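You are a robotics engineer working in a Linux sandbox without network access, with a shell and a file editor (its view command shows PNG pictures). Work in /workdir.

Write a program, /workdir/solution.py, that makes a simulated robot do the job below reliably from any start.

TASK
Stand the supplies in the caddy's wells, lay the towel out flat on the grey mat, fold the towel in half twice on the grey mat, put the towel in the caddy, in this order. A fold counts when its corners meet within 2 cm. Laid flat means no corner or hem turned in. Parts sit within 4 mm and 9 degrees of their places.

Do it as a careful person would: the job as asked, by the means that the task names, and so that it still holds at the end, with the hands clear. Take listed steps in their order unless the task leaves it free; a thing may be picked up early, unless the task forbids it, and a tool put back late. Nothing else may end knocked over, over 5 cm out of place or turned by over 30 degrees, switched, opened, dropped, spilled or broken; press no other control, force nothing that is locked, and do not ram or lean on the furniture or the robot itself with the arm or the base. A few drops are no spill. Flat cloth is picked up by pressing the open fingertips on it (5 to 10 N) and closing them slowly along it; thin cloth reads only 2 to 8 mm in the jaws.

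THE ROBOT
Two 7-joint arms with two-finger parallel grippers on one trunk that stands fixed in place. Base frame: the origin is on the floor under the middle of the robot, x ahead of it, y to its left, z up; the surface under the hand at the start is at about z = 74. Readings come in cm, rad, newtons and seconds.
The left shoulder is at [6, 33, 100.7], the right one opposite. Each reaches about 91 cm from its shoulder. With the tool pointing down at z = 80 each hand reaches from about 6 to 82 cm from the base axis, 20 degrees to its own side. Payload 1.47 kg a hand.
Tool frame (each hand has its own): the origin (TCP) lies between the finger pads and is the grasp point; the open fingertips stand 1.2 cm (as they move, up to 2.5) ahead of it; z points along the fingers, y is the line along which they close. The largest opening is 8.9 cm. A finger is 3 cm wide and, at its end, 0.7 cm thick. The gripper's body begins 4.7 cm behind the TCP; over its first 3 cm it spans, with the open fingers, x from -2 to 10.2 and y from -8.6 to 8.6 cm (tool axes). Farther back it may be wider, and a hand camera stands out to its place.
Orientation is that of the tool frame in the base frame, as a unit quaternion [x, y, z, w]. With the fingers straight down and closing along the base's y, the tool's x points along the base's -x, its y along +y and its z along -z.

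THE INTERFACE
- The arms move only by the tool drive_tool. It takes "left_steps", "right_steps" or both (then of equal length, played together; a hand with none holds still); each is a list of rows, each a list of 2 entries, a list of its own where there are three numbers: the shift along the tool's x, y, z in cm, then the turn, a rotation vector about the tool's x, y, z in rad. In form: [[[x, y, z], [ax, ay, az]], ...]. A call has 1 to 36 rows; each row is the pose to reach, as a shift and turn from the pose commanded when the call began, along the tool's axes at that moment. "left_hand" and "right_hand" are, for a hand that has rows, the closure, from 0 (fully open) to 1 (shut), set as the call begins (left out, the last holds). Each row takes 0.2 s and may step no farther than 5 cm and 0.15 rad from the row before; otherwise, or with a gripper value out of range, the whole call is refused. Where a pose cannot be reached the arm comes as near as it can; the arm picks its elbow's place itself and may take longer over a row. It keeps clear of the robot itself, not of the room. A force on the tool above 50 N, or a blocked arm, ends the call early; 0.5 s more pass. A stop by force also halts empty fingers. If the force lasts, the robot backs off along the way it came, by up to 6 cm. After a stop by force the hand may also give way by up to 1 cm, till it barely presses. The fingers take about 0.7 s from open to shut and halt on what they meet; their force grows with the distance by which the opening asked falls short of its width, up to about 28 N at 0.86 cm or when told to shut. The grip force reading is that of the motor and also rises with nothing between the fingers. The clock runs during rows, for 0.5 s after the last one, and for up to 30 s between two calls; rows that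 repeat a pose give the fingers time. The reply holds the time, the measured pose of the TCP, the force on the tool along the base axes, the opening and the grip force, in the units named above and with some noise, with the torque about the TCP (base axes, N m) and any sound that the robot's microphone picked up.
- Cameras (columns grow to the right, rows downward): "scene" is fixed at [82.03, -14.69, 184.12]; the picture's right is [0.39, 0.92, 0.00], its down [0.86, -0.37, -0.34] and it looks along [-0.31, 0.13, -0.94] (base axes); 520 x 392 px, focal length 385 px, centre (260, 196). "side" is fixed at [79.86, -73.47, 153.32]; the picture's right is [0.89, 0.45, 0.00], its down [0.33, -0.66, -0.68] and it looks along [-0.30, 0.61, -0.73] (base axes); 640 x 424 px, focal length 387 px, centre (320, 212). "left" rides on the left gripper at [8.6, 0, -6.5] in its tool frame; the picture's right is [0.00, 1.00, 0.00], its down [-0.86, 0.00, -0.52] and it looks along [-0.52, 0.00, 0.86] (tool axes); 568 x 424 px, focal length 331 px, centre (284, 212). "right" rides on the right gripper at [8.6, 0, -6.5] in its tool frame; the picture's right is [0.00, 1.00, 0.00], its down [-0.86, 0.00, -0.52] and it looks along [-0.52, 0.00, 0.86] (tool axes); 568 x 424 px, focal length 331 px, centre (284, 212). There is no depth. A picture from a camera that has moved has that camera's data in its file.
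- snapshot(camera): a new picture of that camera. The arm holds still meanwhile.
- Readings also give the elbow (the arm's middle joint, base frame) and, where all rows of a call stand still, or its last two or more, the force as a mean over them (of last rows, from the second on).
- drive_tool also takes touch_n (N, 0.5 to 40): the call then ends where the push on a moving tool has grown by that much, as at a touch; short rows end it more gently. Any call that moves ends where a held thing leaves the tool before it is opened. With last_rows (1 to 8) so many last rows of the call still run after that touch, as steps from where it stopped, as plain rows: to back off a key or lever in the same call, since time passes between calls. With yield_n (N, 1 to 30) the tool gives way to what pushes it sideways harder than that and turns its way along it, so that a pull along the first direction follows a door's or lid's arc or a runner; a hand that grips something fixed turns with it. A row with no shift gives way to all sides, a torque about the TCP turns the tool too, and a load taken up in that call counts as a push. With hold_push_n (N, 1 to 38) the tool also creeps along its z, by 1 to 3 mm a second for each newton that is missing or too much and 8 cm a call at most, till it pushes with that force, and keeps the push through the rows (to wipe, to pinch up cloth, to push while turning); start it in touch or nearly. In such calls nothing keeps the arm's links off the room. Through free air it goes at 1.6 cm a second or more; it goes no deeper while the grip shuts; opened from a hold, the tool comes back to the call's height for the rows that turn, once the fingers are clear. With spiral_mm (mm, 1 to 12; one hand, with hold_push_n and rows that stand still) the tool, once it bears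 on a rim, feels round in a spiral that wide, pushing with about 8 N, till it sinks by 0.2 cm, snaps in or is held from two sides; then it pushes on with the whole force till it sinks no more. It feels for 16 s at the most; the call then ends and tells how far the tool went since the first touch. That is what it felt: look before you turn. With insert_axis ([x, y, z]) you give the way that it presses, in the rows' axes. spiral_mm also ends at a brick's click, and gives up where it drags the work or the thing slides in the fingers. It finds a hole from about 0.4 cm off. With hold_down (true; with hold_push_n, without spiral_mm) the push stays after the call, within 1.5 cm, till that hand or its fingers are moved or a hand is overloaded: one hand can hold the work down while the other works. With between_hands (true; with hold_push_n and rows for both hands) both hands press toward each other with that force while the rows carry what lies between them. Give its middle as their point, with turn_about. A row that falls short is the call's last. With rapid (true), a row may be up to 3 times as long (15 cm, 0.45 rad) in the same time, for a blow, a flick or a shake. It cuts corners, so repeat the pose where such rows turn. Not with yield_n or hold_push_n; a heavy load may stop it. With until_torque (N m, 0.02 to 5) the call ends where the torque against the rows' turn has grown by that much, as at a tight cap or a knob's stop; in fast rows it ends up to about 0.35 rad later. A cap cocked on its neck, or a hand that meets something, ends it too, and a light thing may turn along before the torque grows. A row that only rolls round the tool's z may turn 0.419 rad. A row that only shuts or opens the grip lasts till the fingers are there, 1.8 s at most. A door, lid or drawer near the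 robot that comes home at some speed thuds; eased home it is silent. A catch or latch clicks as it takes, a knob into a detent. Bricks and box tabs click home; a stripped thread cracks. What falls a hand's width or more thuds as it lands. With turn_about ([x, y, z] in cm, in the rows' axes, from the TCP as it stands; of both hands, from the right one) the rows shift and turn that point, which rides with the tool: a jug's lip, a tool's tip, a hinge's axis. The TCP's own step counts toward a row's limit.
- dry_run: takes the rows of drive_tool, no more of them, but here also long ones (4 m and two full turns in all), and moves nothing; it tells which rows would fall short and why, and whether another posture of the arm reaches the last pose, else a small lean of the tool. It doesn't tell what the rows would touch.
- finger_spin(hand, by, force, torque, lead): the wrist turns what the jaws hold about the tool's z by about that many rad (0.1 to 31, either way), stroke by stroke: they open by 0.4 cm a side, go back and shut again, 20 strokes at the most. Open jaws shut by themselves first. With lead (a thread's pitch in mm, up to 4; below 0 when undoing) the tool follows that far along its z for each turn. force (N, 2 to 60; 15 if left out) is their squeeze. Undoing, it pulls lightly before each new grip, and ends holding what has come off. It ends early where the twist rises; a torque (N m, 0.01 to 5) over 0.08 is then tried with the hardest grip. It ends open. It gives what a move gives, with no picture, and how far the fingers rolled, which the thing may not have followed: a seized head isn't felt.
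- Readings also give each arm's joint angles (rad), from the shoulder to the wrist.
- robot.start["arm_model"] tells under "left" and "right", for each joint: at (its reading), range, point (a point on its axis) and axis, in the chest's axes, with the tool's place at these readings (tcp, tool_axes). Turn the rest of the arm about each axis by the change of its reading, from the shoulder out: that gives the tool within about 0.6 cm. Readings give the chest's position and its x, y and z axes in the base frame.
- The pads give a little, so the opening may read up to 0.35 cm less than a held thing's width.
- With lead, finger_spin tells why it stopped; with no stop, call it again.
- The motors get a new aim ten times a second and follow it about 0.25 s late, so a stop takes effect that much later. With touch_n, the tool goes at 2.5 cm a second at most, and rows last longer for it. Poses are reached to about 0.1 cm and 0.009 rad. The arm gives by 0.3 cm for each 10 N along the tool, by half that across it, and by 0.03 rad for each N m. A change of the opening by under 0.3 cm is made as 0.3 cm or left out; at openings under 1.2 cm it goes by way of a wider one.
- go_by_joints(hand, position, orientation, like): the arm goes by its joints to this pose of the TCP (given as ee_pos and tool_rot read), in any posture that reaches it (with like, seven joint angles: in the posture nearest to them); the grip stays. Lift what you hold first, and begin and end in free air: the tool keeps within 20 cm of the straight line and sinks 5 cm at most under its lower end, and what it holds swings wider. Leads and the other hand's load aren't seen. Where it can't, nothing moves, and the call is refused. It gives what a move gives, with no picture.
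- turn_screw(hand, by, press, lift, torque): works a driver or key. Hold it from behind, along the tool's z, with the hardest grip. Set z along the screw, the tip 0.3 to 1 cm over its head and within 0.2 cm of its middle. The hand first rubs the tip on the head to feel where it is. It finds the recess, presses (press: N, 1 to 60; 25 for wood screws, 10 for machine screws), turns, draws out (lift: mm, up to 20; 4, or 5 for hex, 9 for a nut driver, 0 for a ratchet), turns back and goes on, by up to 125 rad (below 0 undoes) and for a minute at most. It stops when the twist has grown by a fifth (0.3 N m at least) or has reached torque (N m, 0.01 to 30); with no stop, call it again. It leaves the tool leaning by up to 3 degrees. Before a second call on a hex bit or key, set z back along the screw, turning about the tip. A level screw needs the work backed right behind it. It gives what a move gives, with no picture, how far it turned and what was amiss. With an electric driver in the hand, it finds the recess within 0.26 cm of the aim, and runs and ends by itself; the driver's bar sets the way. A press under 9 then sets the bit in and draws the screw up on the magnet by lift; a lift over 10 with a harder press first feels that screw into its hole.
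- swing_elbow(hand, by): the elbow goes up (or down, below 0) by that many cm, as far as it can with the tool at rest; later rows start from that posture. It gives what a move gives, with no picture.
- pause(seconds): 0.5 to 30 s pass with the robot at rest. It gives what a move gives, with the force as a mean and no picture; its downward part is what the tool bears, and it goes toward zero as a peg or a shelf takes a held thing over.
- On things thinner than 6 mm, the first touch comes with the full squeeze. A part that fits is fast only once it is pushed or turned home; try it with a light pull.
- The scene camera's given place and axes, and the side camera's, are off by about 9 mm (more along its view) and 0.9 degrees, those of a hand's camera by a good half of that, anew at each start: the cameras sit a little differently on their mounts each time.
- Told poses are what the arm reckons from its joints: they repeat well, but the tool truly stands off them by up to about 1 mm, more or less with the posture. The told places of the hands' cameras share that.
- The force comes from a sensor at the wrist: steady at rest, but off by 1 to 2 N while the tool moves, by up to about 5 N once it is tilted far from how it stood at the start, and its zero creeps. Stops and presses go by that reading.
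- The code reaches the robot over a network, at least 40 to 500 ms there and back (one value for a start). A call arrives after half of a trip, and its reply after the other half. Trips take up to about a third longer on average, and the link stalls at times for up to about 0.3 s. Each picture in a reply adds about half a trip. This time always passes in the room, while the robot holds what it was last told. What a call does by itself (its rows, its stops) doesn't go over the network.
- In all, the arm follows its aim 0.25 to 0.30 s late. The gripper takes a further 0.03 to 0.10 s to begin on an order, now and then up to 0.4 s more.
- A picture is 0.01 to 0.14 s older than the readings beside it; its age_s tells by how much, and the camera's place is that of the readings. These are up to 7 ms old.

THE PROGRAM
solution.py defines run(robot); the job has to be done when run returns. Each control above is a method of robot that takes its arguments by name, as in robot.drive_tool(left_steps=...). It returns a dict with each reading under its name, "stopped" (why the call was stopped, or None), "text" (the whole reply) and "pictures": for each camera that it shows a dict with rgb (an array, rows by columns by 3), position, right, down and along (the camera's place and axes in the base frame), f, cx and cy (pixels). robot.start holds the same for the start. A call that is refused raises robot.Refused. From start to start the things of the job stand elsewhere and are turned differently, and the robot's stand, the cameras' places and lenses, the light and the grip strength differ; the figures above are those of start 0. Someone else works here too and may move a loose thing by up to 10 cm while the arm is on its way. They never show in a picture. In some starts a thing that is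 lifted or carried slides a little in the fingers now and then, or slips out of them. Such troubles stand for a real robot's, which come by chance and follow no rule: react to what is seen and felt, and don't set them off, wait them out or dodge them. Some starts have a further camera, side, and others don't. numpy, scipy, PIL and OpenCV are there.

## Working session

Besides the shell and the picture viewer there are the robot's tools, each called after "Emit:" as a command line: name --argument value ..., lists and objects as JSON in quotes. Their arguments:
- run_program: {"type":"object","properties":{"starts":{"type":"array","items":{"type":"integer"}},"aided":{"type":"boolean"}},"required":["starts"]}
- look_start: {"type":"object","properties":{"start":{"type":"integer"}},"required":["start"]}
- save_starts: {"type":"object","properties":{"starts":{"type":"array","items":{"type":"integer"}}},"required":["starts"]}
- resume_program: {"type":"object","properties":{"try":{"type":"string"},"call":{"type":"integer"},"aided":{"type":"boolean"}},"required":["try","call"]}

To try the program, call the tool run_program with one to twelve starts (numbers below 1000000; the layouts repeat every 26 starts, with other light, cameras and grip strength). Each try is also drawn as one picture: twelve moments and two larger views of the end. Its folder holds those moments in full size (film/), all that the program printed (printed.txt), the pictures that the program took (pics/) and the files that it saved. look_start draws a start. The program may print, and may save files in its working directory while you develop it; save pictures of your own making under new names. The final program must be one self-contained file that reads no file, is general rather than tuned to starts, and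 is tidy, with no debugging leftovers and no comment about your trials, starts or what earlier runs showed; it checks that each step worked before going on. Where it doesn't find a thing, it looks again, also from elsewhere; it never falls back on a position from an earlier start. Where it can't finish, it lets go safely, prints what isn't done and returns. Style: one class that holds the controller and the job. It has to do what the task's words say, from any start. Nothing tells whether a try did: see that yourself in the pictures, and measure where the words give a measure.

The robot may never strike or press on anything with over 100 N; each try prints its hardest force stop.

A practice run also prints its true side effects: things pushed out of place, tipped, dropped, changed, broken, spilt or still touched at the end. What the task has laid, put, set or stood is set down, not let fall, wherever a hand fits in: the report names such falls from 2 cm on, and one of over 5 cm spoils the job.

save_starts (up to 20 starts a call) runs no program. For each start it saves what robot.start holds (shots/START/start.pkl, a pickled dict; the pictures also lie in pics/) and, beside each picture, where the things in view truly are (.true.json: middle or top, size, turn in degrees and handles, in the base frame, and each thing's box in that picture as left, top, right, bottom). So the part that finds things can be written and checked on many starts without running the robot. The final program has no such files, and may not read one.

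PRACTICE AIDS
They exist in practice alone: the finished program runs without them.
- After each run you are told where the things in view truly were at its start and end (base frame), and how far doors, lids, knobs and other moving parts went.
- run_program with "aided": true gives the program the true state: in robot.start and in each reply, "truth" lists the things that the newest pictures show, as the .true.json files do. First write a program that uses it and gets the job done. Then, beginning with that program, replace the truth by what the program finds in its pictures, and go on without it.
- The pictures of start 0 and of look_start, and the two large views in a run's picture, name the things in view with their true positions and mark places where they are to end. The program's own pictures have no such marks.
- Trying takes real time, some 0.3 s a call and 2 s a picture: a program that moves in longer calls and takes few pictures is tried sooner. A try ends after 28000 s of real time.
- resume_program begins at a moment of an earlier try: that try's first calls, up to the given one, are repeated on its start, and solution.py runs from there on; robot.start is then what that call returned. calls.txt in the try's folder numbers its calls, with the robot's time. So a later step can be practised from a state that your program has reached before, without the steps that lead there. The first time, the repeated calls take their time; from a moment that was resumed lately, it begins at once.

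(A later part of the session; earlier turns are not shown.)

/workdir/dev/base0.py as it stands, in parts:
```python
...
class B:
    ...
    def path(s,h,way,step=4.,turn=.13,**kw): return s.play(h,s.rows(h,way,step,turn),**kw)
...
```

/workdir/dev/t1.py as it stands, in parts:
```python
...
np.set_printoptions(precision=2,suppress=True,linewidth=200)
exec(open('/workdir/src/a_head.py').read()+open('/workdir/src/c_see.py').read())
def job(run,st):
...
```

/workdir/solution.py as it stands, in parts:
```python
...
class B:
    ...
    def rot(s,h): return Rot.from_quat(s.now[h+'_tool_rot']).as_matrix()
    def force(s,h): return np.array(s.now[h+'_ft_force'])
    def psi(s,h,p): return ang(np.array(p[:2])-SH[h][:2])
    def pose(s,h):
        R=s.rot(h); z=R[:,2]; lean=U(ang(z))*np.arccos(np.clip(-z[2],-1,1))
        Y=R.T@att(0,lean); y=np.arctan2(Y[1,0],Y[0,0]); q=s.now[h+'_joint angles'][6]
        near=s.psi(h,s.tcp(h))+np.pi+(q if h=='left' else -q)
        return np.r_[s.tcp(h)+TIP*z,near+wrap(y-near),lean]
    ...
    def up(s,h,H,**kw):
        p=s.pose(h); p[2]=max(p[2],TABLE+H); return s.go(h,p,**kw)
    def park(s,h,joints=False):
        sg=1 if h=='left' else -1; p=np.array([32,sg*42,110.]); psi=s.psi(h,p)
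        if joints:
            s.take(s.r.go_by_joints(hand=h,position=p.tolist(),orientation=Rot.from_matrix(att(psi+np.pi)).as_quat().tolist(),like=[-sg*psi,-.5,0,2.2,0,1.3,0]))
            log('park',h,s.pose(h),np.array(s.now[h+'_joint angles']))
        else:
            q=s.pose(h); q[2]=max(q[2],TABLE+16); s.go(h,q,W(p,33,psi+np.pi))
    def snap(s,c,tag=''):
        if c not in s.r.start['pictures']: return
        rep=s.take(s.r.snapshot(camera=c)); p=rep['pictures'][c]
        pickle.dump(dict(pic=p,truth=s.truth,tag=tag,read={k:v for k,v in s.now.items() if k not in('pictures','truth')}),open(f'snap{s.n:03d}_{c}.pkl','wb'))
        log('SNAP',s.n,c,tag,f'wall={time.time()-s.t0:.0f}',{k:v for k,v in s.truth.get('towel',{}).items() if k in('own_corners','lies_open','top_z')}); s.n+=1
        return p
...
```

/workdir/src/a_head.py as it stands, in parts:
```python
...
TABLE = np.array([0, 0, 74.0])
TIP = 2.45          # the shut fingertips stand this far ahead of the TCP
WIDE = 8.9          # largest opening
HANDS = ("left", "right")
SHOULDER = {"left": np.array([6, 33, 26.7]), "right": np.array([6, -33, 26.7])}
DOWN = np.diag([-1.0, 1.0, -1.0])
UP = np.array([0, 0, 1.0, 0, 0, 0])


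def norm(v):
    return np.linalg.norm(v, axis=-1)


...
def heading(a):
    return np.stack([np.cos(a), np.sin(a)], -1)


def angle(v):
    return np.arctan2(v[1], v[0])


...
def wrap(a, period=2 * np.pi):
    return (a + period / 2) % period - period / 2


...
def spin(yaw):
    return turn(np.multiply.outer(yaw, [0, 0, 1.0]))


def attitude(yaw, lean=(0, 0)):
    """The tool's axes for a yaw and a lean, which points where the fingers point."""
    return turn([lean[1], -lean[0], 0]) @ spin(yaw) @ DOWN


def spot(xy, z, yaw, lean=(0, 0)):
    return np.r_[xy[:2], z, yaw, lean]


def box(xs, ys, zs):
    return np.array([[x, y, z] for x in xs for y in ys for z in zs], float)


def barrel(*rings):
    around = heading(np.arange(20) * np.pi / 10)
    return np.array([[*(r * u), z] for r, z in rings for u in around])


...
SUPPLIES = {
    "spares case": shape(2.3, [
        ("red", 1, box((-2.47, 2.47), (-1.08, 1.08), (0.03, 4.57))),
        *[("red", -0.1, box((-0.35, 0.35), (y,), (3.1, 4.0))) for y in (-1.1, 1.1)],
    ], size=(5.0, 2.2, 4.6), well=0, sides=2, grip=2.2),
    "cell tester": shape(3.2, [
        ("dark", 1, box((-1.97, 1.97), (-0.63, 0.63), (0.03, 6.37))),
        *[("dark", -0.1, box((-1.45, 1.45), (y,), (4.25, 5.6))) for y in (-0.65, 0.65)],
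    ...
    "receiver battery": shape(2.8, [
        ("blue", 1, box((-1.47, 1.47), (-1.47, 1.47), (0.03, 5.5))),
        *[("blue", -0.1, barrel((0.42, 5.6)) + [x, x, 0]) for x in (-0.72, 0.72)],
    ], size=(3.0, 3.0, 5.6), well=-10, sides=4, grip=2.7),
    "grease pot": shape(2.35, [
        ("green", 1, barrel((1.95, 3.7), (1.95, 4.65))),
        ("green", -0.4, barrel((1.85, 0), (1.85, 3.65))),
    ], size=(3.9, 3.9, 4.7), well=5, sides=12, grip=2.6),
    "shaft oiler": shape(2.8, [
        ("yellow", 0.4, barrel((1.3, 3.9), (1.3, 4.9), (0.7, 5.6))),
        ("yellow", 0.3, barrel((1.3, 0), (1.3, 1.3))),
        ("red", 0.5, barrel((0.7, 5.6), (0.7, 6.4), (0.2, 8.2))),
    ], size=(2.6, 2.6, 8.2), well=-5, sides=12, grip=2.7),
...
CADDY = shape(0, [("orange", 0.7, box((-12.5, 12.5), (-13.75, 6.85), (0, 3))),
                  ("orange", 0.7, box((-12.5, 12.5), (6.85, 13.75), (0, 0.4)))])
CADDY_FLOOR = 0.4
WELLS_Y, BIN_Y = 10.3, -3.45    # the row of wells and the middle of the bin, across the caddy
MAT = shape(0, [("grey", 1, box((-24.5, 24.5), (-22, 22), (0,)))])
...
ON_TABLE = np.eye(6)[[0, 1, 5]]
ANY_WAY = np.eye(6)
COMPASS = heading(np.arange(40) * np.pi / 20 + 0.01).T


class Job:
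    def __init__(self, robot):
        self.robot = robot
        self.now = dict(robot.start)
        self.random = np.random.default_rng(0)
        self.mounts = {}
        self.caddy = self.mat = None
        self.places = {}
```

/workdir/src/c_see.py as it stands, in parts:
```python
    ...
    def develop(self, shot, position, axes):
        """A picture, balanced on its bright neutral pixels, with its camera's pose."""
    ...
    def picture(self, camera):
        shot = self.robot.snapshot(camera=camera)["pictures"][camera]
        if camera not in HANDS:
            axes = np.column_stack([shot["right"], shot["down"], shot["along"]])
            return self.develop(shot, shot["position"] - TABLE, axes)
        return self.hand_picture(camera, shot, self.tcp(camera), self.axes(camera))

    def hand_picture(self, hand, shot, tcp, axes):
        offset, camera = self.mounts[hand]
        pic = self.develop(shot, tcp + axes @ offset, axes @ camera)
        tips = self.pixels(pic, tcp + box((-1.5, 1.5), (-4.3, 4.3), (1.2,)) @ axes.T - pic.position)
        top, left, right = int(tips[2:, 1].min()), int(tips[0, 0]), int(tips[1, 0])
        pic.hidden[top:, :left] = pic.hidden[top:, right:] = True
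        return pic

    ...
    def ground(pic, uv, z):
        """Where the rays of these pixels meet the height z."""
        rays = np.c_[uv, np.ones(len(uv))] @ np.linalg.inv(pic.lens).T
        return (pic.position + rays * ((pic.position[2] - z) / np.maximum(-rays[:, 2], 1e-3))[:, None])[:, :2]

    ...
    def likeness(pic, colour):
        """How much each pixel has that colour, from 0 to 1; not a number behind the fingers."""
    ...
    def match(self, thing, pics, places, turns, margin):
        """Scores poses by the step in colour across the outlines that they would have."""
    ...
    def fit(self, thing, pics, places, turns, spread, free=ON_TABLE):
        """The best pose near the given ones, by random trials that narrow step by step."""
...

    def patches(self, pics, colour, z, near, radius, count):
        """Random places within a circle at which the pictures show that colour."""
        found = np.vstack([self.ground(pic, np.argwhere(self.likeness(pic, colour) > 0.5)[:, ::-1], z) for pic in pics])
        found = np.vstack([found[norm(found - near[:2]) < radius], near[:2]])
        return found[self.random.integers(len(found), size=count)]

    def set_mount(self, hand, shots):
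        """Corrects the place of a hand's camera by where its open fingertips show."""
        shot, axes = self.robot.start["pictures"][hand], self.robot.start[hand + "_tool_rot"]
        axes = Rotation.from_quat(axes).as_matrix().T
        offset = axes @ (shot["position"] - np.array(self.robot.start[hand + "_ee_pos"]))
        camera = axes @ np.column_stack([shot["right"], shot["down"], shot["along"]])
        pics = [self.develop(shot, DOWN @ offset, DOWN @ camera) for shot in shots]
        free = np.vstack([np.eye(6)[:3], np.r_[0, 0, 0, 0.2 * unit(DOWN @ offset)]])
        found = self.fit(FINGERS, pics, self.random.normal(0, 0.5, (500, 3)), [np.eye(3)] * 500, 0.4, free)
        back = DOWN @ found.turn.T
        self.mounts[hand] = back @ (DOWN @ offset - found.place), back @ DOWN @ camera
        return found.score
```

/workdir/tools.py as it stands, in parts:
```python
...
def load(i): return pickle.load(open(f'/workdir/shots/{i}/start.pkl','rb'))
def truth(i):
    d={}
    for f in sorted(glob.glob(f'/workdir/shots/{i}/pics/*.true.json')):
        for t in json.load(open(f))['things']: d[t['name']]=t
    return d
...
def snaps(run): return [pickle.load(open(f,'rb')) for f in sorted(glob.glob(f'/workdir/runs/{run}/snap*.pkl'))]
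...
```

View /workdir/v/a.png

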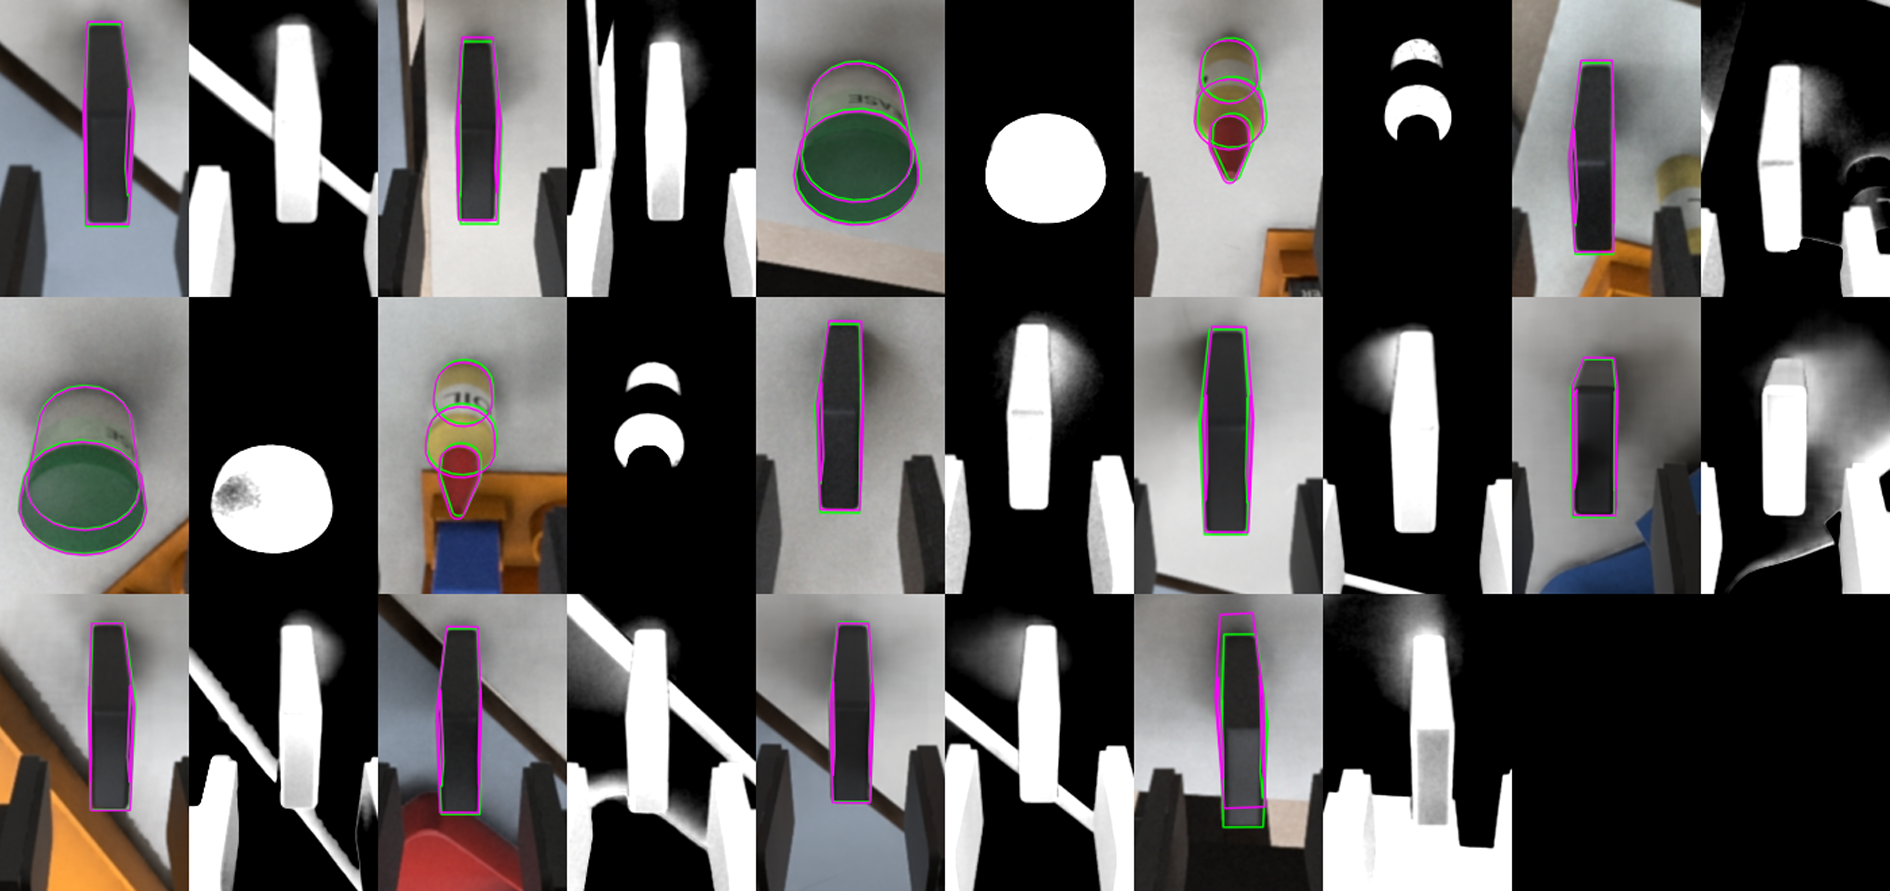

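```bash
cd /workdir; python3 - <<'E'
s=open('src/a_head.py').read()
s=s.replace('box((-2.47, 2.47), (-1.08, 1.08), (0.03, 4.57))','box((-2.42, 2.42), (-1.08, 1.08), (0, 4.55))')
s=s.replace('box((-1.97, 1.97), (-0.63, 0.63), (0.03, 6.37))','box((-1.93, 1.93), (-0.63, 0.63), (0, 6.3))')
s=s.replace('box((-1.47, 1.47), (-1.47, 1.47), (0.03, 5.5))','box((-1.44, 1.44), (-1.44, 1.44), (0.1, 5.55))').replace('barrel((0.42, 5.6)) + [x, x, 0]) for x in (-0.72, 0.72)','barrel((0.45, 5.6)) + [x, x, 0]) for x in (-0.7, 0.7)')
s=s.replace('barrel((1.95, 3.7), (1.95, 4.65))','barrel((1.9, 3.85), (1.9, 4.65))').replace('barrel((1.85, 0), (1.85, 3.65))','barrel((1.85, 0), (1.85, 3.8))')
s=s.replace('''        ("yellow", 0.4, barrel((1.3, 3.9), (1.3, 4.9), (0.7, 5.6))),
        ("yellow", 0.3, barrel((1.3, 0), (1.3, 1.3))),
        ("red", 0.5, barrel((0.7, 5.6), (0.7, 6.4), (0.2, 8.2))),''','''        ("yellow", 0.5, barrel((1.29, 4.5), (1.29, 5.0), (0.7, 5.6))),
        ("yellow", 0.3, barrel((1.25, 0), (1.25, 1.5))),
        ("red", 0.5, barrel((0.64, 5.8), (0.64, 6.7), (0.19, 8.15))),''')
s=s.replace('''ANY_WAY = np.eye(6)
''','''ANY_WAY = np.eye(6)
RESTS = turn(np.pi / 2 * np.array([[0, 0, 0], [1, 0, 0], [0, 1, 0], [2, 0, 0]]))
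''')
s=s.replace('''        self.places = {}
''','''        self.places = {}
        self.parked = set()
''')
s=s.replace('''UP = np.array([0, 0, 1.0, 0, 0, 0])
''','''UP = np.array([0, 0, 1.0, 0, 0, 0])
SPAN = 63.0         # the wrist stays this near to the shoulder
CARRY = 10.2        # a carried thing clears the tallest supply
''')
open('src/a_head.py','w').write(s)
s=open('src/c_see.py').read()
a=s.index("    def patches("); b=s.index("    def set_mount(")
s=s[:a]+'''    def locate(self, thing, pics, near, radius, rest=np.eye(3), floor=lambda xy: 0):
        """Fits a thing, resting that way, to the patches of its colour within a circle."""
        colour, _, points = thing.parts[0]
        heights = (points - (thing.hull @ rest[2]).min() * rest[2]) @ rest[2]
        found = [near[:2]]
        for pic in pics:
            uv = np.argwhere(self.likeness(pic, colour) > 0.4)[:, ::-1]
            xy = self.ground(pic, uv, self.random.uniform(heights.min(), heights.max(), len(uv)))
            found.append(xy[norm(xy - near[:2]) < radius])
        xy = self.random.choice(np.vstack(found), 3000)
        turns = spin(self.random.uniform(0, 2 * np.pi, len(xy))) @ rest
        xy = xy - (turns @ points.mean(0))[:, :2]
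        places = np.c_[xy, np.zeros(len(xy)) + floor(xy) - (thing.hull @ rest[2]).min()]
        return self.fit(thing, pics, places, turns, 0.2 * thing.radius)

'''+s[b:]
open('src/c_see.py','w').write(s)
E
cat > src/b_move.py <<'E'
    # ---------------------------------------------------------------- moving

    def tcp(self, hand):
        return self.now[hand + "_ee_pos"] - TABLE

    def axes(self, hand):
        return Rotation.from_quat(self.now[hand + "_tool_rot"]).as_matrix()

    def opening(self, hand):
        return self.now[hand + "_opening"]

    @staticmethod
    def bearing(hand, xy):
        return angle(xy[:2] - SHOULDER[hand][:2])

    @staticmethod
    def nearer(xy):
        return "left" if xy[1] > 0 else "right"

    def easy(self, hand, xy, yaw, period=2 * np.pi):
        """The equivalent yaw that twists the wrist least."""
        middle = self.bearing(hand, xy) + np.pi
        return middle + wrap(yaw - middle, period)

    def pose(self, hand):
        axes = self.axes(hand)
        lean = heading(angle(axes[:, 2])) * np.arccos(np.clip(-axes[2, 2], -1, 1))
        yaw = angle((axes.T @ attitude(0, lean))[:, 0])
        twist = self.now[hand + "_joint angles"][6] * (1 if hand == "left" else -1)
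        near = self.bearing(hand, self.tcp(hand)) + np.pi + twist
        return np.r_[self.tcp(hand) + TIP * axes[:, 2], near + wrap(yaw - near), lean]

    @staticmethod
    def span(hand, tip, leans):
        """How far the wrist is from the shoulder at these leans, with a margin for leaning."""
        size = np.maximum(norm(leans), 1e-6)[..., None]
        along = np.concatenate([leans * np.sin(size) / size, -np.cos(size)], -1)
        flange = tip - (24.7 + TIP) * along - SHOULDER[hand]
        axial = (flange * along).sum(-1)
        return np.hypot(axial, norm(flange - axial[..., None] * along) - 7.6) + 2 * size[..., 0]

    def reach(self, hand, pose, toward=None):
        """The pose, leaning as much further as the arm needs to get there."""
        toward = heading(self.bearing(hand, pose)) if toward is None else toward
        leans = pose[4:] + np.outer(np.linspace(0, 1.5, 151), toward)
        return np.r_[pose[:4], leans[np.argmin(np.maximum(self.span(hand, pose[:3], leans), SPAN))]]

    def drive(self, steps, opening=None, **options):
        for hand, rows in steps.items():
            options[hand + "_steps"] = rows
            if opening is not None:
                options[hand + "_hand"] = float(np.clip(1 - opening / WIDE, 0, 1))
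        self.now.update(self.robot.drive_tool(**options))
        return not self.now["stopped"]

    def move(self, ways, step=4.5, settle=0, **options):
        """Leads hands through their poses together; tells whether they all got there."""
        start, rows = np.array([self.pose(hand) for hand in ways]), []
        for goal in map(np.array, zip(*ways.values())):
            shares = np.linspace(0, 1, int(norm(goal - start).max() / 2) + 5)[1:]
            line = np.array([start] + [[self.reach(*pair) for pair in zip(ways, start + (goal - start) * share)]
                                       for share in shares])
            change = np.diff(line, axis=0)
            swing = norm(change[..., 3:]) + 0.4 * abs(change[..., 3]) * norm(line[1:, :, 4:]).clip(0, 1)
            effort = np.r_[0, np.cumsum(np.maximum(norm(change[..., :3]) / step, swing / 0.135).max(1) + 1e-6)]
            times = np.linspace(0, effort[-1], int(np.ceil(effort[-1])) + 1)[1:]
            columns = [np.interp(times, effort, column) for column in line.reshape(len(line), -1).T]
            rows += list(np.stack(columns, 1).reshape(len(times), -1, 6))
            start = line[-1]
        rows += rows[-1:] * settle
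        for first in range(0, len(rows), 36):
            part, steps = np.array(rows[first:first + 36]), {}
            for hand, poses in zip(ways, part.swapaxes(0, 1)):
                tcp, back = self.tcp(hand), self.axes(hand).T
                turns = [attitude(pose[3], pose[4:]) for pose in poses]
                steps[hand] = [[(back @ (pose[:3] - TIP * axes[:, 2] - tcp)).tolist(),
                                Rotation.from_matrix(back @ axes).as_rotvec().tolist()]
                               for pose, axes in zip(poses, turns)]
            finished = self.drive(steps, **options)
            miss = np.array([self.pose(hand) for hand in ways]) - part[-1]
            if not finished or norm(miss[:, :3]).max() > 1.5 or abs(wrap(miss[:, 3:])).max() > 0.15:
                return False
        return True

    def go(self, hand, *poses, **options):
        return self.move({hand: poses}, **options)

    def hold(self, hands, rows, opening=None, **options):
        return self.drive({hand: [[[0, 0, 0], [0, 0, 0]]] * rows for hand in hands}, opening, **options)

    def rise(self, hand, height, **options):
        pose = self.pose(hand)
        return pose[2] > height - 0.5 or self.go(hand, pose + UP * (height - pose[2]), **options)

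    def go_by_joints(self, hand, pose):
        """Takes the hand through free air to a pose, with the arm in its natural posture."""
        side, bearing = (1 if hand == "left" else -1), self.bearing(hand, pose)
        axes = attitude(pose[3], pose[4:])
        like = [-side * bearing, -0.3, 0, 2.0, 0, 1.2, side * (pose[3] - bearing - np.pi)]
        try:
            self.now.update(self.robot.go_by_joints(
                hand=hand, position=(pose[:3] - TIP * axes[:, 2] + TABLE).tolist(),
                orientation=Rotation.from_matrix(axes).as_quat().tolist(), like=[float(q) for q in like]))
        except self.robot.Refused:
            return False
        return norm(self.pose(hand)[:3] - pose[:3]) < 1.5

    def park(self, hand):
        if hand not in self.parked:
            xy = np.array([25, 57 if hand == "left" else -57])
            pose = spot(xy, 36, self.bearing(hand, xy) + np.pi)
            self.rise(hand, 30)
            if not self.go_by_joints(hand, pose):
                self.go(hand, pose)
            self.parked.add(hand)

    def use(self, hand):
        """Gives the table to this hand alone."""
        self.park("left" if hand == "right" else "right")
        self.parked.discard(hand)

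    def travel(self, hand, pose, height=12.0, **options):
        """Goes up, over and down to a pose."""
        here = self.pose(hand)
        over = pose + UP * max(height - pose[2], 0)
        way = [here + UP * (over[2] - here[2])] if here[2] < over[2] else []
        if self.go(hand, *way, over, pose, settle=2, **options):
            return True
        if self.now["stopped"]:
            return False
        self.rise(hand, 22)
        return (self.go_by_joints(hand, self.reach(hand, pose + UP * max(22 - pose[2], 0)))
                and self.go(hand, pose, settle=2, **options))

    def look(self, hand, xy, distance, twist=0.0, lean=0.0):
        """A picture of a place on the table from that far, the hand being open and empty."""
        bearing = self.bearing(hand, xy)
        for size in np.arange(lean, 1.3, 0.05):
            axes = attitude(bearing + np.pi + twist, heading(bearing) * size)
            tip = np.r_[xy[:2], 0] - axes @ (distance * np.array([-0.41, 0, 0.91]) + [8.6, 0, -6.5 - TIP])
            tip[2] = max(tip[2], 0.5 * distance)
            if self.span(hand, tip, heading(bearing) * size) < SPAN:
                break
        self.parked.discard(hand)
        self.travel(hand, np.r_[tip, bearing + np.pi + twist, heading(bearing) * size], opening=WIDE)
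        return self.picture(hand)

E
cat > src/d_supplies.py <<'E'
    # ---------------------------------------------------------------- getting to know the table

    def prepare(self):
        for hand in HANDS:
            self.park(hand)
            shots = [self.robot.start["pictures"][hand]]
            for twist in (0, 1.3, -2.6):
                self.go(hand, self.pose(hand) + [0, 0, 0, twist, 0, 0], opening=WIDE)
                shots.append(self.robot.snapshot(camera=hand)["pictures"][hand])
            self.set_mount(hand, shots)
            self.go(hand, self.pose(hand) + [0, 0, 0, 1.3, 0, 0])

    def search(self, thing, enough):
        """Finds the caddy or the mat: from the scene camera, else along the table; then from near."""
        for y in (None, 15, -15, 45, -45):
            xy = np.array([48, y or 0])
            if y is not None:
                self.use(self.nearer(xy))
            pic = self.picture("scene") if y is None else self.look(self.nearer(xy), xy, 55, lean=0.3)
            guess = self.locate(thing, [pic], xy, 90)
            if guess.score > enough / 2 and 25 < guess.place[0] < 75:
                hand = self.nearer(guess.place)
                self.use(hand)
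                pics = [self.look(hand, guess.place, 22 + thing.radius, twist) for twist in (-1.3, 1.3)]
                found = max((self.fit(thing, pics, guess.place, spin(k * np.pi / 2) @ guess.turn, 2.0)
                             for k in range(4)), key=lambda found: found.score)
                if found.score > enough:
                    return found
        return None

    def find_caddy(self):
        self.caddy = self.search(CADDY, 0.45)
        if self.caddy is None:
            raise RuntimeError("the caddy was not found")

    def in_caddy(self, x, y, z=0.0):
        return self.caddy.place + self.caddy.turn @ [x, y, z]

    def floor(self, xy):
        inside = abs((xy - self.caddy.place[:2]) @ self.caddy.turn[:2, :2]) < [12.5, 13.75]
        return CADDY_FLOOR * inside.all(-1)

    # ---------------------------------------------------------------- the supplies

    def well(self, name):
        thing = SUPPLIES[name]
        return Record(place=self.in_caddy(thing.well, WELLS_Y, CADDY_FLOOR + thing.middle),
                      turn=self.caddy.turn @ spin(np.pi / 2))

    def is_seated(self, name, found):
        return norm(found.place - self.well(name).place) < 0.6 and found.turn[2, 2] > 0.97

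    def is_in_bin(self, found):
        return norm(found.place[:2] - self.in_caddy(0, BIN_Y)[:2]) < 5

    def list_supplies(self):
        """Looks over the table beside and beyond the wells for supplies that stand there."""
        pics = []
        for x, y, twist in ((-4, 18, 0.4), (14, 20, -0.5), (28, 12, 0.4)):
            xy = self.in_caddy(x, y)
            self.use(self.nearer(xy))
            pics.append(self.look(self.nearer(xy), xy, 44, twist, 0.15))
        for name, thing in SUPPLIES.items():
            found = self.locate(thing, pics, self.in_caddy(14, 12), 35, floor=self.floor)
            if found.score > 0.15:
                self.places[name] = found

    def rest_fit(self, thing, pics, near, radius):
        """The best fit among all the ways in which a thing can rest on the table."""
        return max((self.locate(thing, pics, near, radius, rest, self.floor) for rest in RESTS),
                   key=lambda found: found.score)

    def examine(self, name, xy):
        """Looks at a supply from three sides to tell how it stands or lies."""
        thing, hand = SUPPLIES[name], self.nearer(xy)
        self.use(hand)
        distance = 26 if self.floor(xy[:2]) else 40
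        pics = [self.look(hand, xy, distance, twist) for twist in (-2.0, 0, 2.0)]
        found = self.rest_fit(thing, pics, xy, 6)
        middle = thing.parts[0][2].mean(0)
        turns = Rotation.random(4000, self.random).as_matrix()
        places = found.place + found.turn @ middle - turns @ middle + self.random.normal([0, 0, 0.7], 0.9, (4000, 3))
        propped = self.fit(thing, pics, places, turns, 0.7, ANY_WAY)
        free = ANY_WAY if propped.score > found.score + 0.12 else ON_TABLE
        found = propped if free is ANY_WAY else found
        if abs(found.turn[2, 2]) < 0.9 or free is ANY_WAY:
            other = found.turn @ turn([np.pi, 0, 0])
            flipped = self.fit(thing, pics, found.place + (found.turn - other) @ middle, other, 0.3, free)
            found = max(found, flipped, key=lambda found: found.score)
        return found

    def hunt(self, name):
        """Finds a supply that is not where it was last seen, wherever and however it lies."""
        last = self.places.pop(name, self.well(name)).place
        spots = sorted((self.in_caddy(x, y) for x in (0, 25, 42) for y in (-32, -5, 22)), key=lambda xy: norm(xy - last))
        doubts = []
        for xy in [last, *spots]:
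            self.use(self.nearer(xy))
            guess = self.rest_fit(SUPPLIES[name], [self.look(self.nearer(xy), xy, 46, lean=0.3)], xy, 30)
            if guess.score > 0.3 and all(norm(guess.place - seen.place) > 4 for seen in doubts):
                doubts.append(self.examine(name, guess.place))
                if doubts[-1].score > 0.6:
                    break
        found = max(doubts, key=lambda found: found.score, default=None)
        if found is None or found.score < 0.35:
            raise RuntimeError(f"the {name} was not found")
        self.places[name] = found

    def clutter(self, name):
        """Points on the caddy and on the other supplies, which the hand has to miss."""
        xs, ys = np.arange(-12.5, 13), np.linspace(-13.75, 6.85, 21)
        points = np.vstack([box(xs, ys[[0, -1]], (3,)), box(xs[[0, -1]], ys, (3,)), box(xs, (8.5, 12), (2,))])
        points = [self.caddy.place + points @ self.caddy.turn.T]
        for other, found in self.places.items():
            if other != name:
                hull = SUPPLIES[other].hull
                hull = np.vstack([hull, (hull[:, None] + hull).reshape(-1, 3)[::1 + len(hull) // 4] / 2])
                points.append(found.place + hull @ found.turn.T)
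        return np.vstack(points)

    def strain(self, hand, pose, opening, clutter):
        """How awkward a pose is: near clutter or the table, leaning, twisted or hard to reach."""
        axes = attitude(pose[3], pose[4:])
        x, y, z = ((clutter - pose[:3]) @ axes).T
        y = abs(y) - opening / 2
        fingers = np.max([abs(x) - 1.6, -y, 0.9 * (y - 0.8 + 0.48 * z), z], 0)
        body = np.max([-3.5 - x, x - 10.5, y - 4.5, z + 7], 0)
        camera = pose[:3] + axes @ [10.2, 0, -7.2]
        gap = min(np.minimum(fingers, body).min(), camera[2] - 1.5)
        outward = (camera - self.caddy.place) @ self.caddy.turn[:, 1]
        twist = abs(pose[3] - self.bearing(hand, pose) - np.pi)
        span, lean = self.span(hand, pose[:3], pose[4:]), norm(pose[4:])
        return (3 * max(0.7 - gap, 0) + 0.1 * max(outward - 28, 0) + lean + 20 * max(lean - 1.1, 0)
                + 0.15 * twist + 5 * max(twist - 2.3, 0) + max(span - SPAN, 0) + 0.3 * max(24 - span, 0))

    def grips(self, name, found):
        """Ways to take a supply: the closing line's yaw, the width, and the tilt seen along it."""
        thing, axis = SUPPLIES[name], found.turn[:, 2]
        if thing.sides > 4 and abs(axis[2]) < 0.985:
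            lines = [(angle(axis), thing.size[0])]
        elif thing.sides > 4:
            lines = [(k * np.pi / 6, thing.size[0]) for k in range(6)]
        else:
            level = abs(found.turn[2, :2]).min() + 0.15
            lines = [(angle(found.turn[:, k]) + np.pi / 2, thing.size[k]) for k in (0, 1) if abs(found.turn[2, k]) < level]
        return [(yaw + half, width, np.arctan2(axis[:2] @ heading(yaw + half), axis[2]))
                for yaw, width in lines for half in (0, np.pi)]

    def goals(self, name, found, yaw, tilt):
        """Where a supply so gripped may go next: (price, place, the hand's yaw, its new tilt).

        One that stands goes to its well. One that has fallen is laid in the bin, where a
        leaning hand has room to take it and stand it up.
        """
        thing, square = SUPPLIES[name], angle(self.caddy.turn[:, 0]) + np.pi / 2
        if found.turn[2, 2] > 0.985:
            first = square + (yaw - angle(found.turn[:, 0]) if thing.sides <= 4 else 0)
            return [(0, None, first + k * 2 * np.pi / thing.sides, 0) for k in range(thing.sides)]
        side = np.sign(tilt)
        return [*[(0, self.in_caddy(0, BIN_Y - 2), square + k * np.pi / 6, 0) for k in range(12)],
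                (4, self.in_caddy(0, BIN_Y), square + (np.pi if side > 0 else 0), side * np.pi / 2),
                (8, self.in_caddy(0, BIN_Y), square, side * np.pi)]

    def plan(self, name, found):
        """The easiest pair of a grip on a supply and a place to put it."""
        thing, clutter, plans = SUPPLIES[name], self.clutter(name), []
        stands = found.turn[2, 2] > 0.985
        foot = found.place[2] + (thing.hull @ found.turn[2]).min()
        for hand in HANDS:
            for yaw, width, tilt in self.grips(name, found):
                yaw = self.easy(hand, found.place, yaw)
                ahead = -heading(yaw)
                outward = ahead * np.sign(ahead @ heading(self.bearing(hand, found.place)))
                for lean in (0, 1.05) if self.is_in_bin(found) and not stands else (0,):
                    grip = self.reach(hand, spot(found.place, foot + 3.5, yaw, ahead * lean), outward)
                    axes = attitude(yaw, grip[4:])
                    grip[:3] = found.place + axes[:, 2] * 0.6
                    grip[2] = max(grip[2], foot + (thing.grip if stands else 0.3) + 1.5 * abs(axes[2, 0]))
                    cost = (self.strain(hand, grip, width + 2, clutter) + 0.3 * (hand in self.parked)
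                            + 0.8 * (width > thing.size[1]))
                    for price, xy, new_yaw, new_tilt in self.goals(name, found, yaw, tilt):
                        plan = Record(hand=hand, grip=grip, width=width, xy=xy, lean=grip[4:] @ ahead - tilt + new_tilt,
                                      yaw=new_yaw - angle(self.caddy.turn[:, 0]),
                                      place=axes.T @ (found.place - grip[:3]), turn=axes.T @ found.turn)
                        plan.cost = cost + price + self.strain(hand, self.put_pose(name, plan), width + 1, clutter)
                        plans.append(plan)
        return min(plans, key=lambda plan: plan.cost)

    def put_pose(self, name, plan):
        """The hand's pose at which the thing it holds rests at its goal."""
        xy = self.well(name).place if plan.xy is None else plan.xy
        yaw = self.easy(plan.hand, xy, plan.yaw + angle(self.caddy.turn[:, 0]))
        lean = -heading(yaw) * plan.lean
        axes = attitude(yaw, lean)
        z = CADDY_FLOOR - (SUPPLIES[name].hull @ (axes @ plan.turn)[2]).min()
        return np.r_[np.r_[xy[:2], z] - axes @ plan.place, yaw, lean]

    def pick(self, name):
        """Takes a supply where it was last seen; gives the plan it was taken by, or None."""
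        thing, found = SUPPLIES[name], self.places[name]
        plan = self.plan(name, found)
        hand, top = plan.hand, found.place[2] + (thing.hull @ found.turn[2]).max()
        self.use(hand)
        twist = plan.grip[3] - self.bearing(hand, plan.grip) - np.pi
        pics = [self.look(hand, found.place, 25, twist - np.copysign(0.9, twist))]
        seen = self.fit(thing, pics, found.place, found.turn, 0.8)
        if seen.score < 0.3:
            return None
        plan = self.plan(name, seen)
        if plan.hand != hand:
            hand = plan.hand
            self.use(hand)
        hover = plan.grip + UP * (top + 1.3 + 1.5 * np.sin(norm(plan.grip[4:])) - plan.grip[2])
        if not self.travel(hand, hover, opening=plan.width + 2):
            return None
        pics.append(self.picture(hand))
        found = self.places[name] = self.fit(thing, pics, seen.place, seen.turn, 0.3)
        if self.match(thing, pics[1:], found.place[None], found.turn[None], 0.3)[0] < 0.25:
            return None
        twist = wrap(angle((found.turn @ seen.turn.T)[:, 0])) if thing.sides <= 4 or found.turn[2, 2] < 0.985 else 0
        grip = spot(plan.grip[:2] + (found.place - seen.place)[:2], plan.grip[2], plan.grip[3] + twist,
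                    spin(twist)[:2, :2] @ plan.grip[4:])
        self.go(hand, grip + UP * (hover[2] - grip[2]), grip, step=1.0, settle=1, touch_n=4)
        short = self.pose(hand)[2] - grip[2]
        if short > 1:
            return None
        plan.place -= self.axes(hand)[2] * short
        self.hold([hand], 2, plan.width - 0.3)
        self.hold([hand], 2, 0)
        return plan if self.holds(plan) else None

    def holds(self, plan):
        return abs(self.opening(plan.hand) - plan.width) < 0.45

    def bring(self, name, plan, height, pics):
        """Brings the held supply that high over its goal, and looks how it and the caddy sit."""
        hand, put = plan.hand, self.put_pose(name, plan)
        there = self.travel(hand, put + UP * height, put[2] + (height if pics else CARRY), step=3.5)
        axes, tip = self.axes(hand), self.pose(hand)[:3]
        if self.holds(plan):
            self.places[name].place[:2] = tip[:2]
        if not there or not self.holds(plan):
            return False
        pics.append(self.picture(hand))
        slides = np.outer(np.arange(0, 3, 0.2), [0, 0, -1])
        held = self.fit(SUPPLIES[name], pics[-1:], tip + axes @ plan.place + slides,
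                        [axes @ plan.turn] * len(slides), 0.2, np.eye(6)[[2]])
        if held.score > 0.3:
            plan.place = axes.T @ (held.place - tip)
        caddy = self.fit(CADDY, pics, self.caddy.place, self.caddy.turn, 0.5)
        if caddy.score < 0.13:
            caddy = self.locate(CADDY, pics[-1:], self.caddy.place, 25)
        self.caddy = caddy
        return True

    def put(self, name, plan):
        """Sets the held supply down at its goal; tells whether it came to rest there."""
        hand = plan.hand
        for _ in range(3):
            pics = []
            if not (self.bring(name, plan, CARRY - 1, pics) and self.bring(name, plan, 3.6, pics)):
                return False
            put = self.put_pose(name, plan)
            self.go(hand, *[put + UP * 2.6] * 3, put - UP * 0.7, step=0.35, touch_n=2.5)
            if plan.xy is None and self.pose(hand)[2] > put[2] + 0.7:
                self.hold([hand], 2, hold_push_n=8, spiral_mm=5, insert_axis=(-self.axes(hand)[2]).tolist())
            if plan.xy is not None or self.pose(hand)[2] < put[2] + 0.7:
                self.hold([hand], 2, plan.width + 1)
                self.go(hand, self.pose(hand) + UP * 3, self.pose(hand) + UP * 10, step=2.5, settle=2)
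                return True
        plan.xy = self.in_caddy(0, BIN_Y)
        self.put(name, plan)
        return False

    def looks_seated(self, name, pic):
        well = self.well(name)
        found = self.fit(SUPPLIES[name], [pic], well.place, well.turn, 0.2, np.eye(6)[:2])
        return found.score > 0.3 and self.is_seated(name, found)

    def stand_supply(self, name):
        for _ in range(9):
            if name not in self.places:
                self.hunt(name)
            if self.is_seated(name, self.places[name]):
                return
            plan = self.pick(name)
            if plan and self.put(name, plan) and plan.xy is None and self.looks_seated(name, self.picture(plan.hand)):
                self.places[name] = self.well(name)
                return
            self.let_go()
            self.hunt(name)
        raise RuntimeError(f"the {name} does not stand in its well")

    def stand_supplies(self):
        self.find_caddy()
        self.list_supplies()
        for name in SUPPLIES:
            self.stand_supply(name)

    def let_go(self):
        """Sets down what a hand may still hold, opens it and lifts it clear."""
        for hand in HANDS:
            if hand not in self.parked:
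                if self.now[hand + "_grip_force"] > 5 and self.opening(hand) > 0.14:
                    self.go(hand, self.pose(hand) * (1 - UP) + UP, step=1.0, touch_n=3)
                self.hold([hand], 2, min(self.opening(hand) + 2, WIDE))
                self.rise(hand, 14, step=3)

E
cat > dev/hooks.py <<'E'


import pickle, time, traceback
np.set_printoptions(precision=2, suppress=True, linewidth=220)
_log = open('log.txt', 'w', buffering=1)
def log(*a): print(*a, file=_log)
def _short(v):
    if isinstance(v, Record):
        if hasattr(v, 'rgb'): return 'pic'
        return '{' + ' '.join(f'{k}={_short(x)}' for k, x in vars(v).items() if k not in ('parts', 'hull')) + '}'
    if isinstance(v, np.ndarray):
        if v.shape == (3, 3): return f'(yaw{np.degrees(angle(v[:,0])):.0f} z{v[:,2]})'
        return str(v) if v.size < 13 else f'array{v.shape}'
    if isinstance(v, (list, tuple)): return '[' + ','.join(_short(x) for x in v[:5]) + ']'
    if isinstance(v, float): return f'{v:.2f}'
    return str(v)[:40]
class Dev(Job):
    def __init__(s, robot):
        s.truth = {}; s.n = 0; s.t0 = time.time(); s.depth = 0; s.notes = []
        super().__init__(robot); s.note(robot.start)
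        snap = robot.snapshot
        class R:
            Refused = robot.Refused; start = robot.start
            def __getattr__(_, k): return getattr(robot, k)
            def snapshot(_, camera):
                rep = snap(camera=camera); s.note(rep)
                tag = '/'.join([f.name for f in traceback.extract_stack() if f.name not in ('picture', 'look', 'snapshot', 'w', '<listcomp>', '<genexpr>')][-2:])
                pic = dict(rep['pictures'][camera]); pic['rgb'] = cv2.imencode('.png', pic['rgb'])[1]
                pickle.dump(dict(pic=pic, cam=camera, truth=s.truth, tag=tag, mounts=s.mounts, read={k: v for k, v in s.now.items() if k not in ('pictures', 'truth')}), open(f'snap{s.n:03d}_{camera}.pkl', 'wb'))
                log(' ' * s.depth, 'SNAP', s.n, camera, tag, f'wall={time.time()-s.t0:.0f}', s.tow() if s.mat is not None else ''); s.n += 1
                return rep
        s.robot = R()
    def tow(s):
        t = s.truth.get('towel')
        return '' if not t else f"{(np.array(t['own_corners'])-np.r_[s.mat.place[:2],74]).ravel().round(1)} {t['lies_open']}"
    def note(s, rep):
        for t in rep.get('truth', []) or []: s.truth[t['name']] = t
    def drive(s, steps, opening=None, **kw):
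        ok = super().drive(steps, opening, **kw); s.note(s.now)
        for h in steps: log(' ' * s.depth, f'drive {h[0]} n={len(steps[h])} t={s.now["t"]:.0f} o={_short(opening)}>{s.opening(h)}', s.pose(h), 'F', np.array(s.now[h + '_ft_force']), 'q', np.array(s.now[h + '_joint angles']).round(1), *kw, (s.now['stopped'] or '')[:110])
        if s.now['stopped'] and 'limit' in s.now['stopped']: s.notes.append('FORCE')
        return ok
    def move(s, ways, *a, **kw):
        ok = super().move(ways, *a, **kw)
        if not ok and not s.now['stopped']: log('SHORT', {h: w[-1] for h, w in ways.items()}, s.now['text'][-400:].replace('\n', '|')); s.notes.append('short')
        return ok
def trace(*names):
    for name in names:
        def wrapit(f, name):
            def w(s, *a, **kw):
                log(' ' * s.depth + '>' + name, *[_short(x) for x in a if not (isinstance(x, Record) and hasattr(x, 'parts'))]); s.depth += 1
                try: r = f(s, *a, **kw)
                finally: s.depth -= 1
                t = s.truth.get(a[0]) if a and isinstance(a[0], str) else None
                log(' ' * s.depth + '<' + name, _short(r), *(['TRUE', t['centre'], t['yaw'], t['tilt']] if t else []))
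                return r
            return w
        if hasattr(Dev, name): setattr(Dev, name, wrapit(getattr(Dev, name), name))
trace('set_mount', 'search', 'locate', 'fit', 'examine', 'hunt', 'plan', 'pick', 'put', 'looks_seated', 'stand_supply', 'go_by_joints', 'let_go')
E
cat > dev/run_sup.py <<'E'
def run(robot):
    j=Dev(robot); h=Dev.hunt
    def hunt(name): j.notes.append('hunt '+name[:4]); return h(j,name)
    j.hunt=hunt
    try: j.prepare(); j.stand_supplies()
    except RuntimeError as e: print('FAIL',e)
    j.mat=j.search(MAT,.15); print(j.notes, _short(j.mat))
E
cat > mk.sh <<'E'
cat src/*.py > solution.py; [ -n "$1" ] && cat dev/hooks.py dev/$1.py >> solution.py; python3 -m py_compile solution.py && wc -l solution.py
E
sh mk.sh run_sup
cat > dev/t4.py <<'E'
import sys; sys.path.insert(0,'/workdir')
from tools import *
import glob,time
np.set_printoptions(precision=2,suppress=True,linewidth=200)
exec(''.join(open(f).read() for f in sorted(glob.glob('/workdir/src/*.py'))))
def job(run,st):
    S=snaps(f'{run}_start{st}'); J=Job(Record(start=load(st%26))); sc=S[0]['pic']
    S=[p for p in S if p['tag']!='scene' and norm(p['pic']['position']-p['read']['left_ee_pos'])<12]
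    J.set_mount('left',[p['pic'] for p in S if p['tag'] in('cal','over')][-3:])
    for p in S: p['P']=J.hand_picture('left',p['pic'],np.array(p['read']['left_ee_pos'])-TABLE,Rotation.from_quat(p['read']['left_tool_rot']).as_matrix())
    return J,S,J.develop(sc,sc['position']-TABLE,np.column_stack([sc['right'],sc['down'],sc['along']]))
if __name__=='__main__':
  for st in (0,2,6,14,17,19,22,23,25):
    J,S,sc=job('013',st); T=S[0]['truth']; q=np.array(T['caddy']['top'][:2])+[0,3.4]; t0=time.time()
    g=J.locate(CADDY,[sc],np.array([48,0]),90); m=J.locate(MAT,[sc],np.array([48,0]),90); t1=time.time()-t0
    P=[p['P'] for p in S if p['tag']=='cal'][-3:][::2]; F=[J.fit(CADDY,P,g.place,spin(k*np.pi/2)@g.turn,2.) for k in range(4)]; J.caddy=c=max(F,key=lambda f:f.score)
    print(st,'scene',g.place[:2]-q,g.score.round(2),'mat',m.place[:2]-T['grey mat']['top'][:2],m.score.round(2),'| near',c.place[:2]-q,angle(c.turn[:,0]).round(3),np.sort([f.score for f in F]),round(t1,1))
    P=[p['P'] for p in S if p['tag']=='over']; out=[]; t0=time.time()
    for n,th in SUPPLIES.items():
        f=J.locate(th,P,J.in_caddy(14,12),35,floor=J.floor); J.places[n]=f; out.append(np.r_[norm(f.place[:2]-T[n]['centre'][:2]),f.score])
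    t1=time.time()-t0; t0=time.time(); pl=[J.plan(n,J.places[n]) for n in SUPPLIES]
    print('   ',*out,round(t1,1),[(p.hand[0],round(float(p.cost),1)) for p in pl],round(time.time()-t0,1))
    out=[]
    for p,n in zip([p for p in S if p['tag']=='placed'],[n for n in SUPPLIES if st!=25 or n!='grease pot']):
        T=p['truth']; J.caddy=Record(place=np.r_[np.array(T['caddy']['top'][:2])+[0,3.4],0],turn=spin(np.radians(T['caddy']['yaw']-90))); w=J.well(n); f=J.fit(SUPPLIES[n],[p['P']],w.place,w.turn,.2,np.eye(6)[:2]); out.append(np.r_[norm(f.place-w.place),f.score])
    print('    seated',*out)
E
python3 dev/t4.py
```

```text
793 solution.py
0 scene [0.66 1.21] 0.88 mat [0.73 1.2 ] 0.65 | near [-0.04 -0.23] 0.005 [0.19 0.25 0.42 0.5 ] 0.4
    [21.55  0.38] [0.36 0.35] [0.3  0.31] [0.33 0.79] [0.32 0.7 ] 3.3 [('l', 1.0), ('l', 0.3), ('r', 1.8), ('r', 0.3), ('r', 0.3)] 0.1
    seated [0.16 0.84] [0.07 0.55] [0.25 0.79] [0.2  0.86] [0.33 0.8 ]
2 scene [ 0.37 -1.17] 0.93 mat [ 0.15 -1.37] 0.61 | near [0.05 0.04] 0.002 [0.23 0.24 0.38 0.65] 0.4
    [0.09 0.78] [11.5   0.31] [0.21 0.56] [0.1  0.83] [0.22 0.45] 3.3 [('l', 0.7), ('l', 0.3), ('l', 1.0), ('r', 0.9), ('l', 0.0)] 0.1
    seated [0.28 0.84] [0.28 0.69] [0. 0.] [0.23 0.88] [0.27 0.89]
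6 scene [-1.12  0.95] 0.8 mat [-0.87  0.72] 0.44 | near [-0.15 -0.05] 0.014 [0.24 0.3  0.41 0.61] 0.4
    [0.39 0.39] [0.35 0.41] [0.23 0.52] [0.26 0.77] [0.38 0.85] 3.0 [('l', 0.7), ('l', 0.5), ('l', 0.2), ('l', 0.2), ('l', 0.1)] 0.1
    seated [0.11 0.86] [0.2  0.74] [0.05 0.81] [0.18 0.88] [0.2  0.87]
14 scene [-1.75  0.59] 0.85 mat [-1.1   0.32] 0.33 | near [0.03 0.04] -0.001 [0.17 0.23 0.37 0.55] 0.3
    [18.76  0.41] [33.61  0.21] [0.31 0.94] [0.14 0.67] [0.32 0.8 ] 3.0 [('l', 1.0), ('l', 0.2), ('l', 1.5), ('l', 0.2), ('r', 0.1)] 0.1
    seated [0.31 0.85] [0.31 0.66] [0.17 0.83] [0.18 0.86] [0.15 0.86]
17 scene [-1.31 -1.35] 0.92 mat [-1.4  -2.31] 0.34 | near [-0.   -0.03] 0.003 [0.22 0.26 0.38 0.64] 0.3
    [0.16 0.36] [0.16 0.38] [0.11 0.58] [0.16 0.87] [0.09 0.48] 3.0 [('l', 1.1), ('l', 0.9), ('l', 0.2), ('l', 0.2), ('l', 0.1)] 0.1
    seated [0.16 0.87] [0.19 0.87] [0.11 0.84] [0.17 0.87] [0.29 0.77]
19 scene [1.24 0.02] 0.93 mat [1.25 0.08] 0.6 | near [-0.    0.05] -0.001 [0.25 0.3  0.35 0.64] 0.3
    [0.09 0.5 ] [41.52  0.28] [0.05 0.35] [0.15 0.56] [0.06 0.91] 3.0 [('l', 0.5), ('r', 1.6), ('l', 2.1), ('l', 0.2), ('l', 0.5)] 0.1
    seated [0.23 0.83] [0.08 0.61] [0.34 0.91] [0.22 0.87] [0.39 0.87]
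22 scene [0.03 2.54] 0.86 mat [0.43 2.62] 0.6 | near [-0.04 -0.2 ] 0.004 [0.25 0.28 0.42 0.56] 0.4
    [0.33 0.93] [36.5   0.26] [0.35 0.86] [0.35 0.43] [0.26 0.46] 3.1 [('l', 0.8), ('l', 3.8), ('r', 0.3), ('l', 0.2), ('l', 0.5)] 0.1
    seated [0.3  0.85] [0.1  0.65] [0.28 0.95] [0.25 0.85] [0.27 0.9 ]
23 scene [0.73 0.05] 0.92 mat [0.9  0.23] 0.68 | near [ 0.08 -0.03] 0.005 [0.26 0.28 0.37 0.66] 0.4
    [0.16 0.41] [0.11 0.57] [0.08 0.46] [0.2  0.34] [0.17 0.87] 3.2 [('l', 0.7), ('l', 0.3), ('l', 0.3), ('l', 0.2), ('r', 0.2)] 0.1
    seated [0.29 0.84] [0.35 0.67] [0.37 0.84] [0.26 0.85] [0.21 0.86]
25 scene [-0.63  1.6 ] 0.94 mat [-0.84  1.58] 0.64 | near [0.02 0.02] 0.008 [0.2  0.28 0.31 0.68] 0.4
    [0.1  0.41] [0.1  0.49] [0.09 0.83] [0.02 0.41] [0.11 0.94] 3.2 [('l', 0.5), ('l', 0.3), ('l', 0.2), ('r', 0.9), ('l', 0.1)] 0.1
    seated [0.11 0.83] [0.27 0.66] [0.6  0.32] [0.18 0.83]
```

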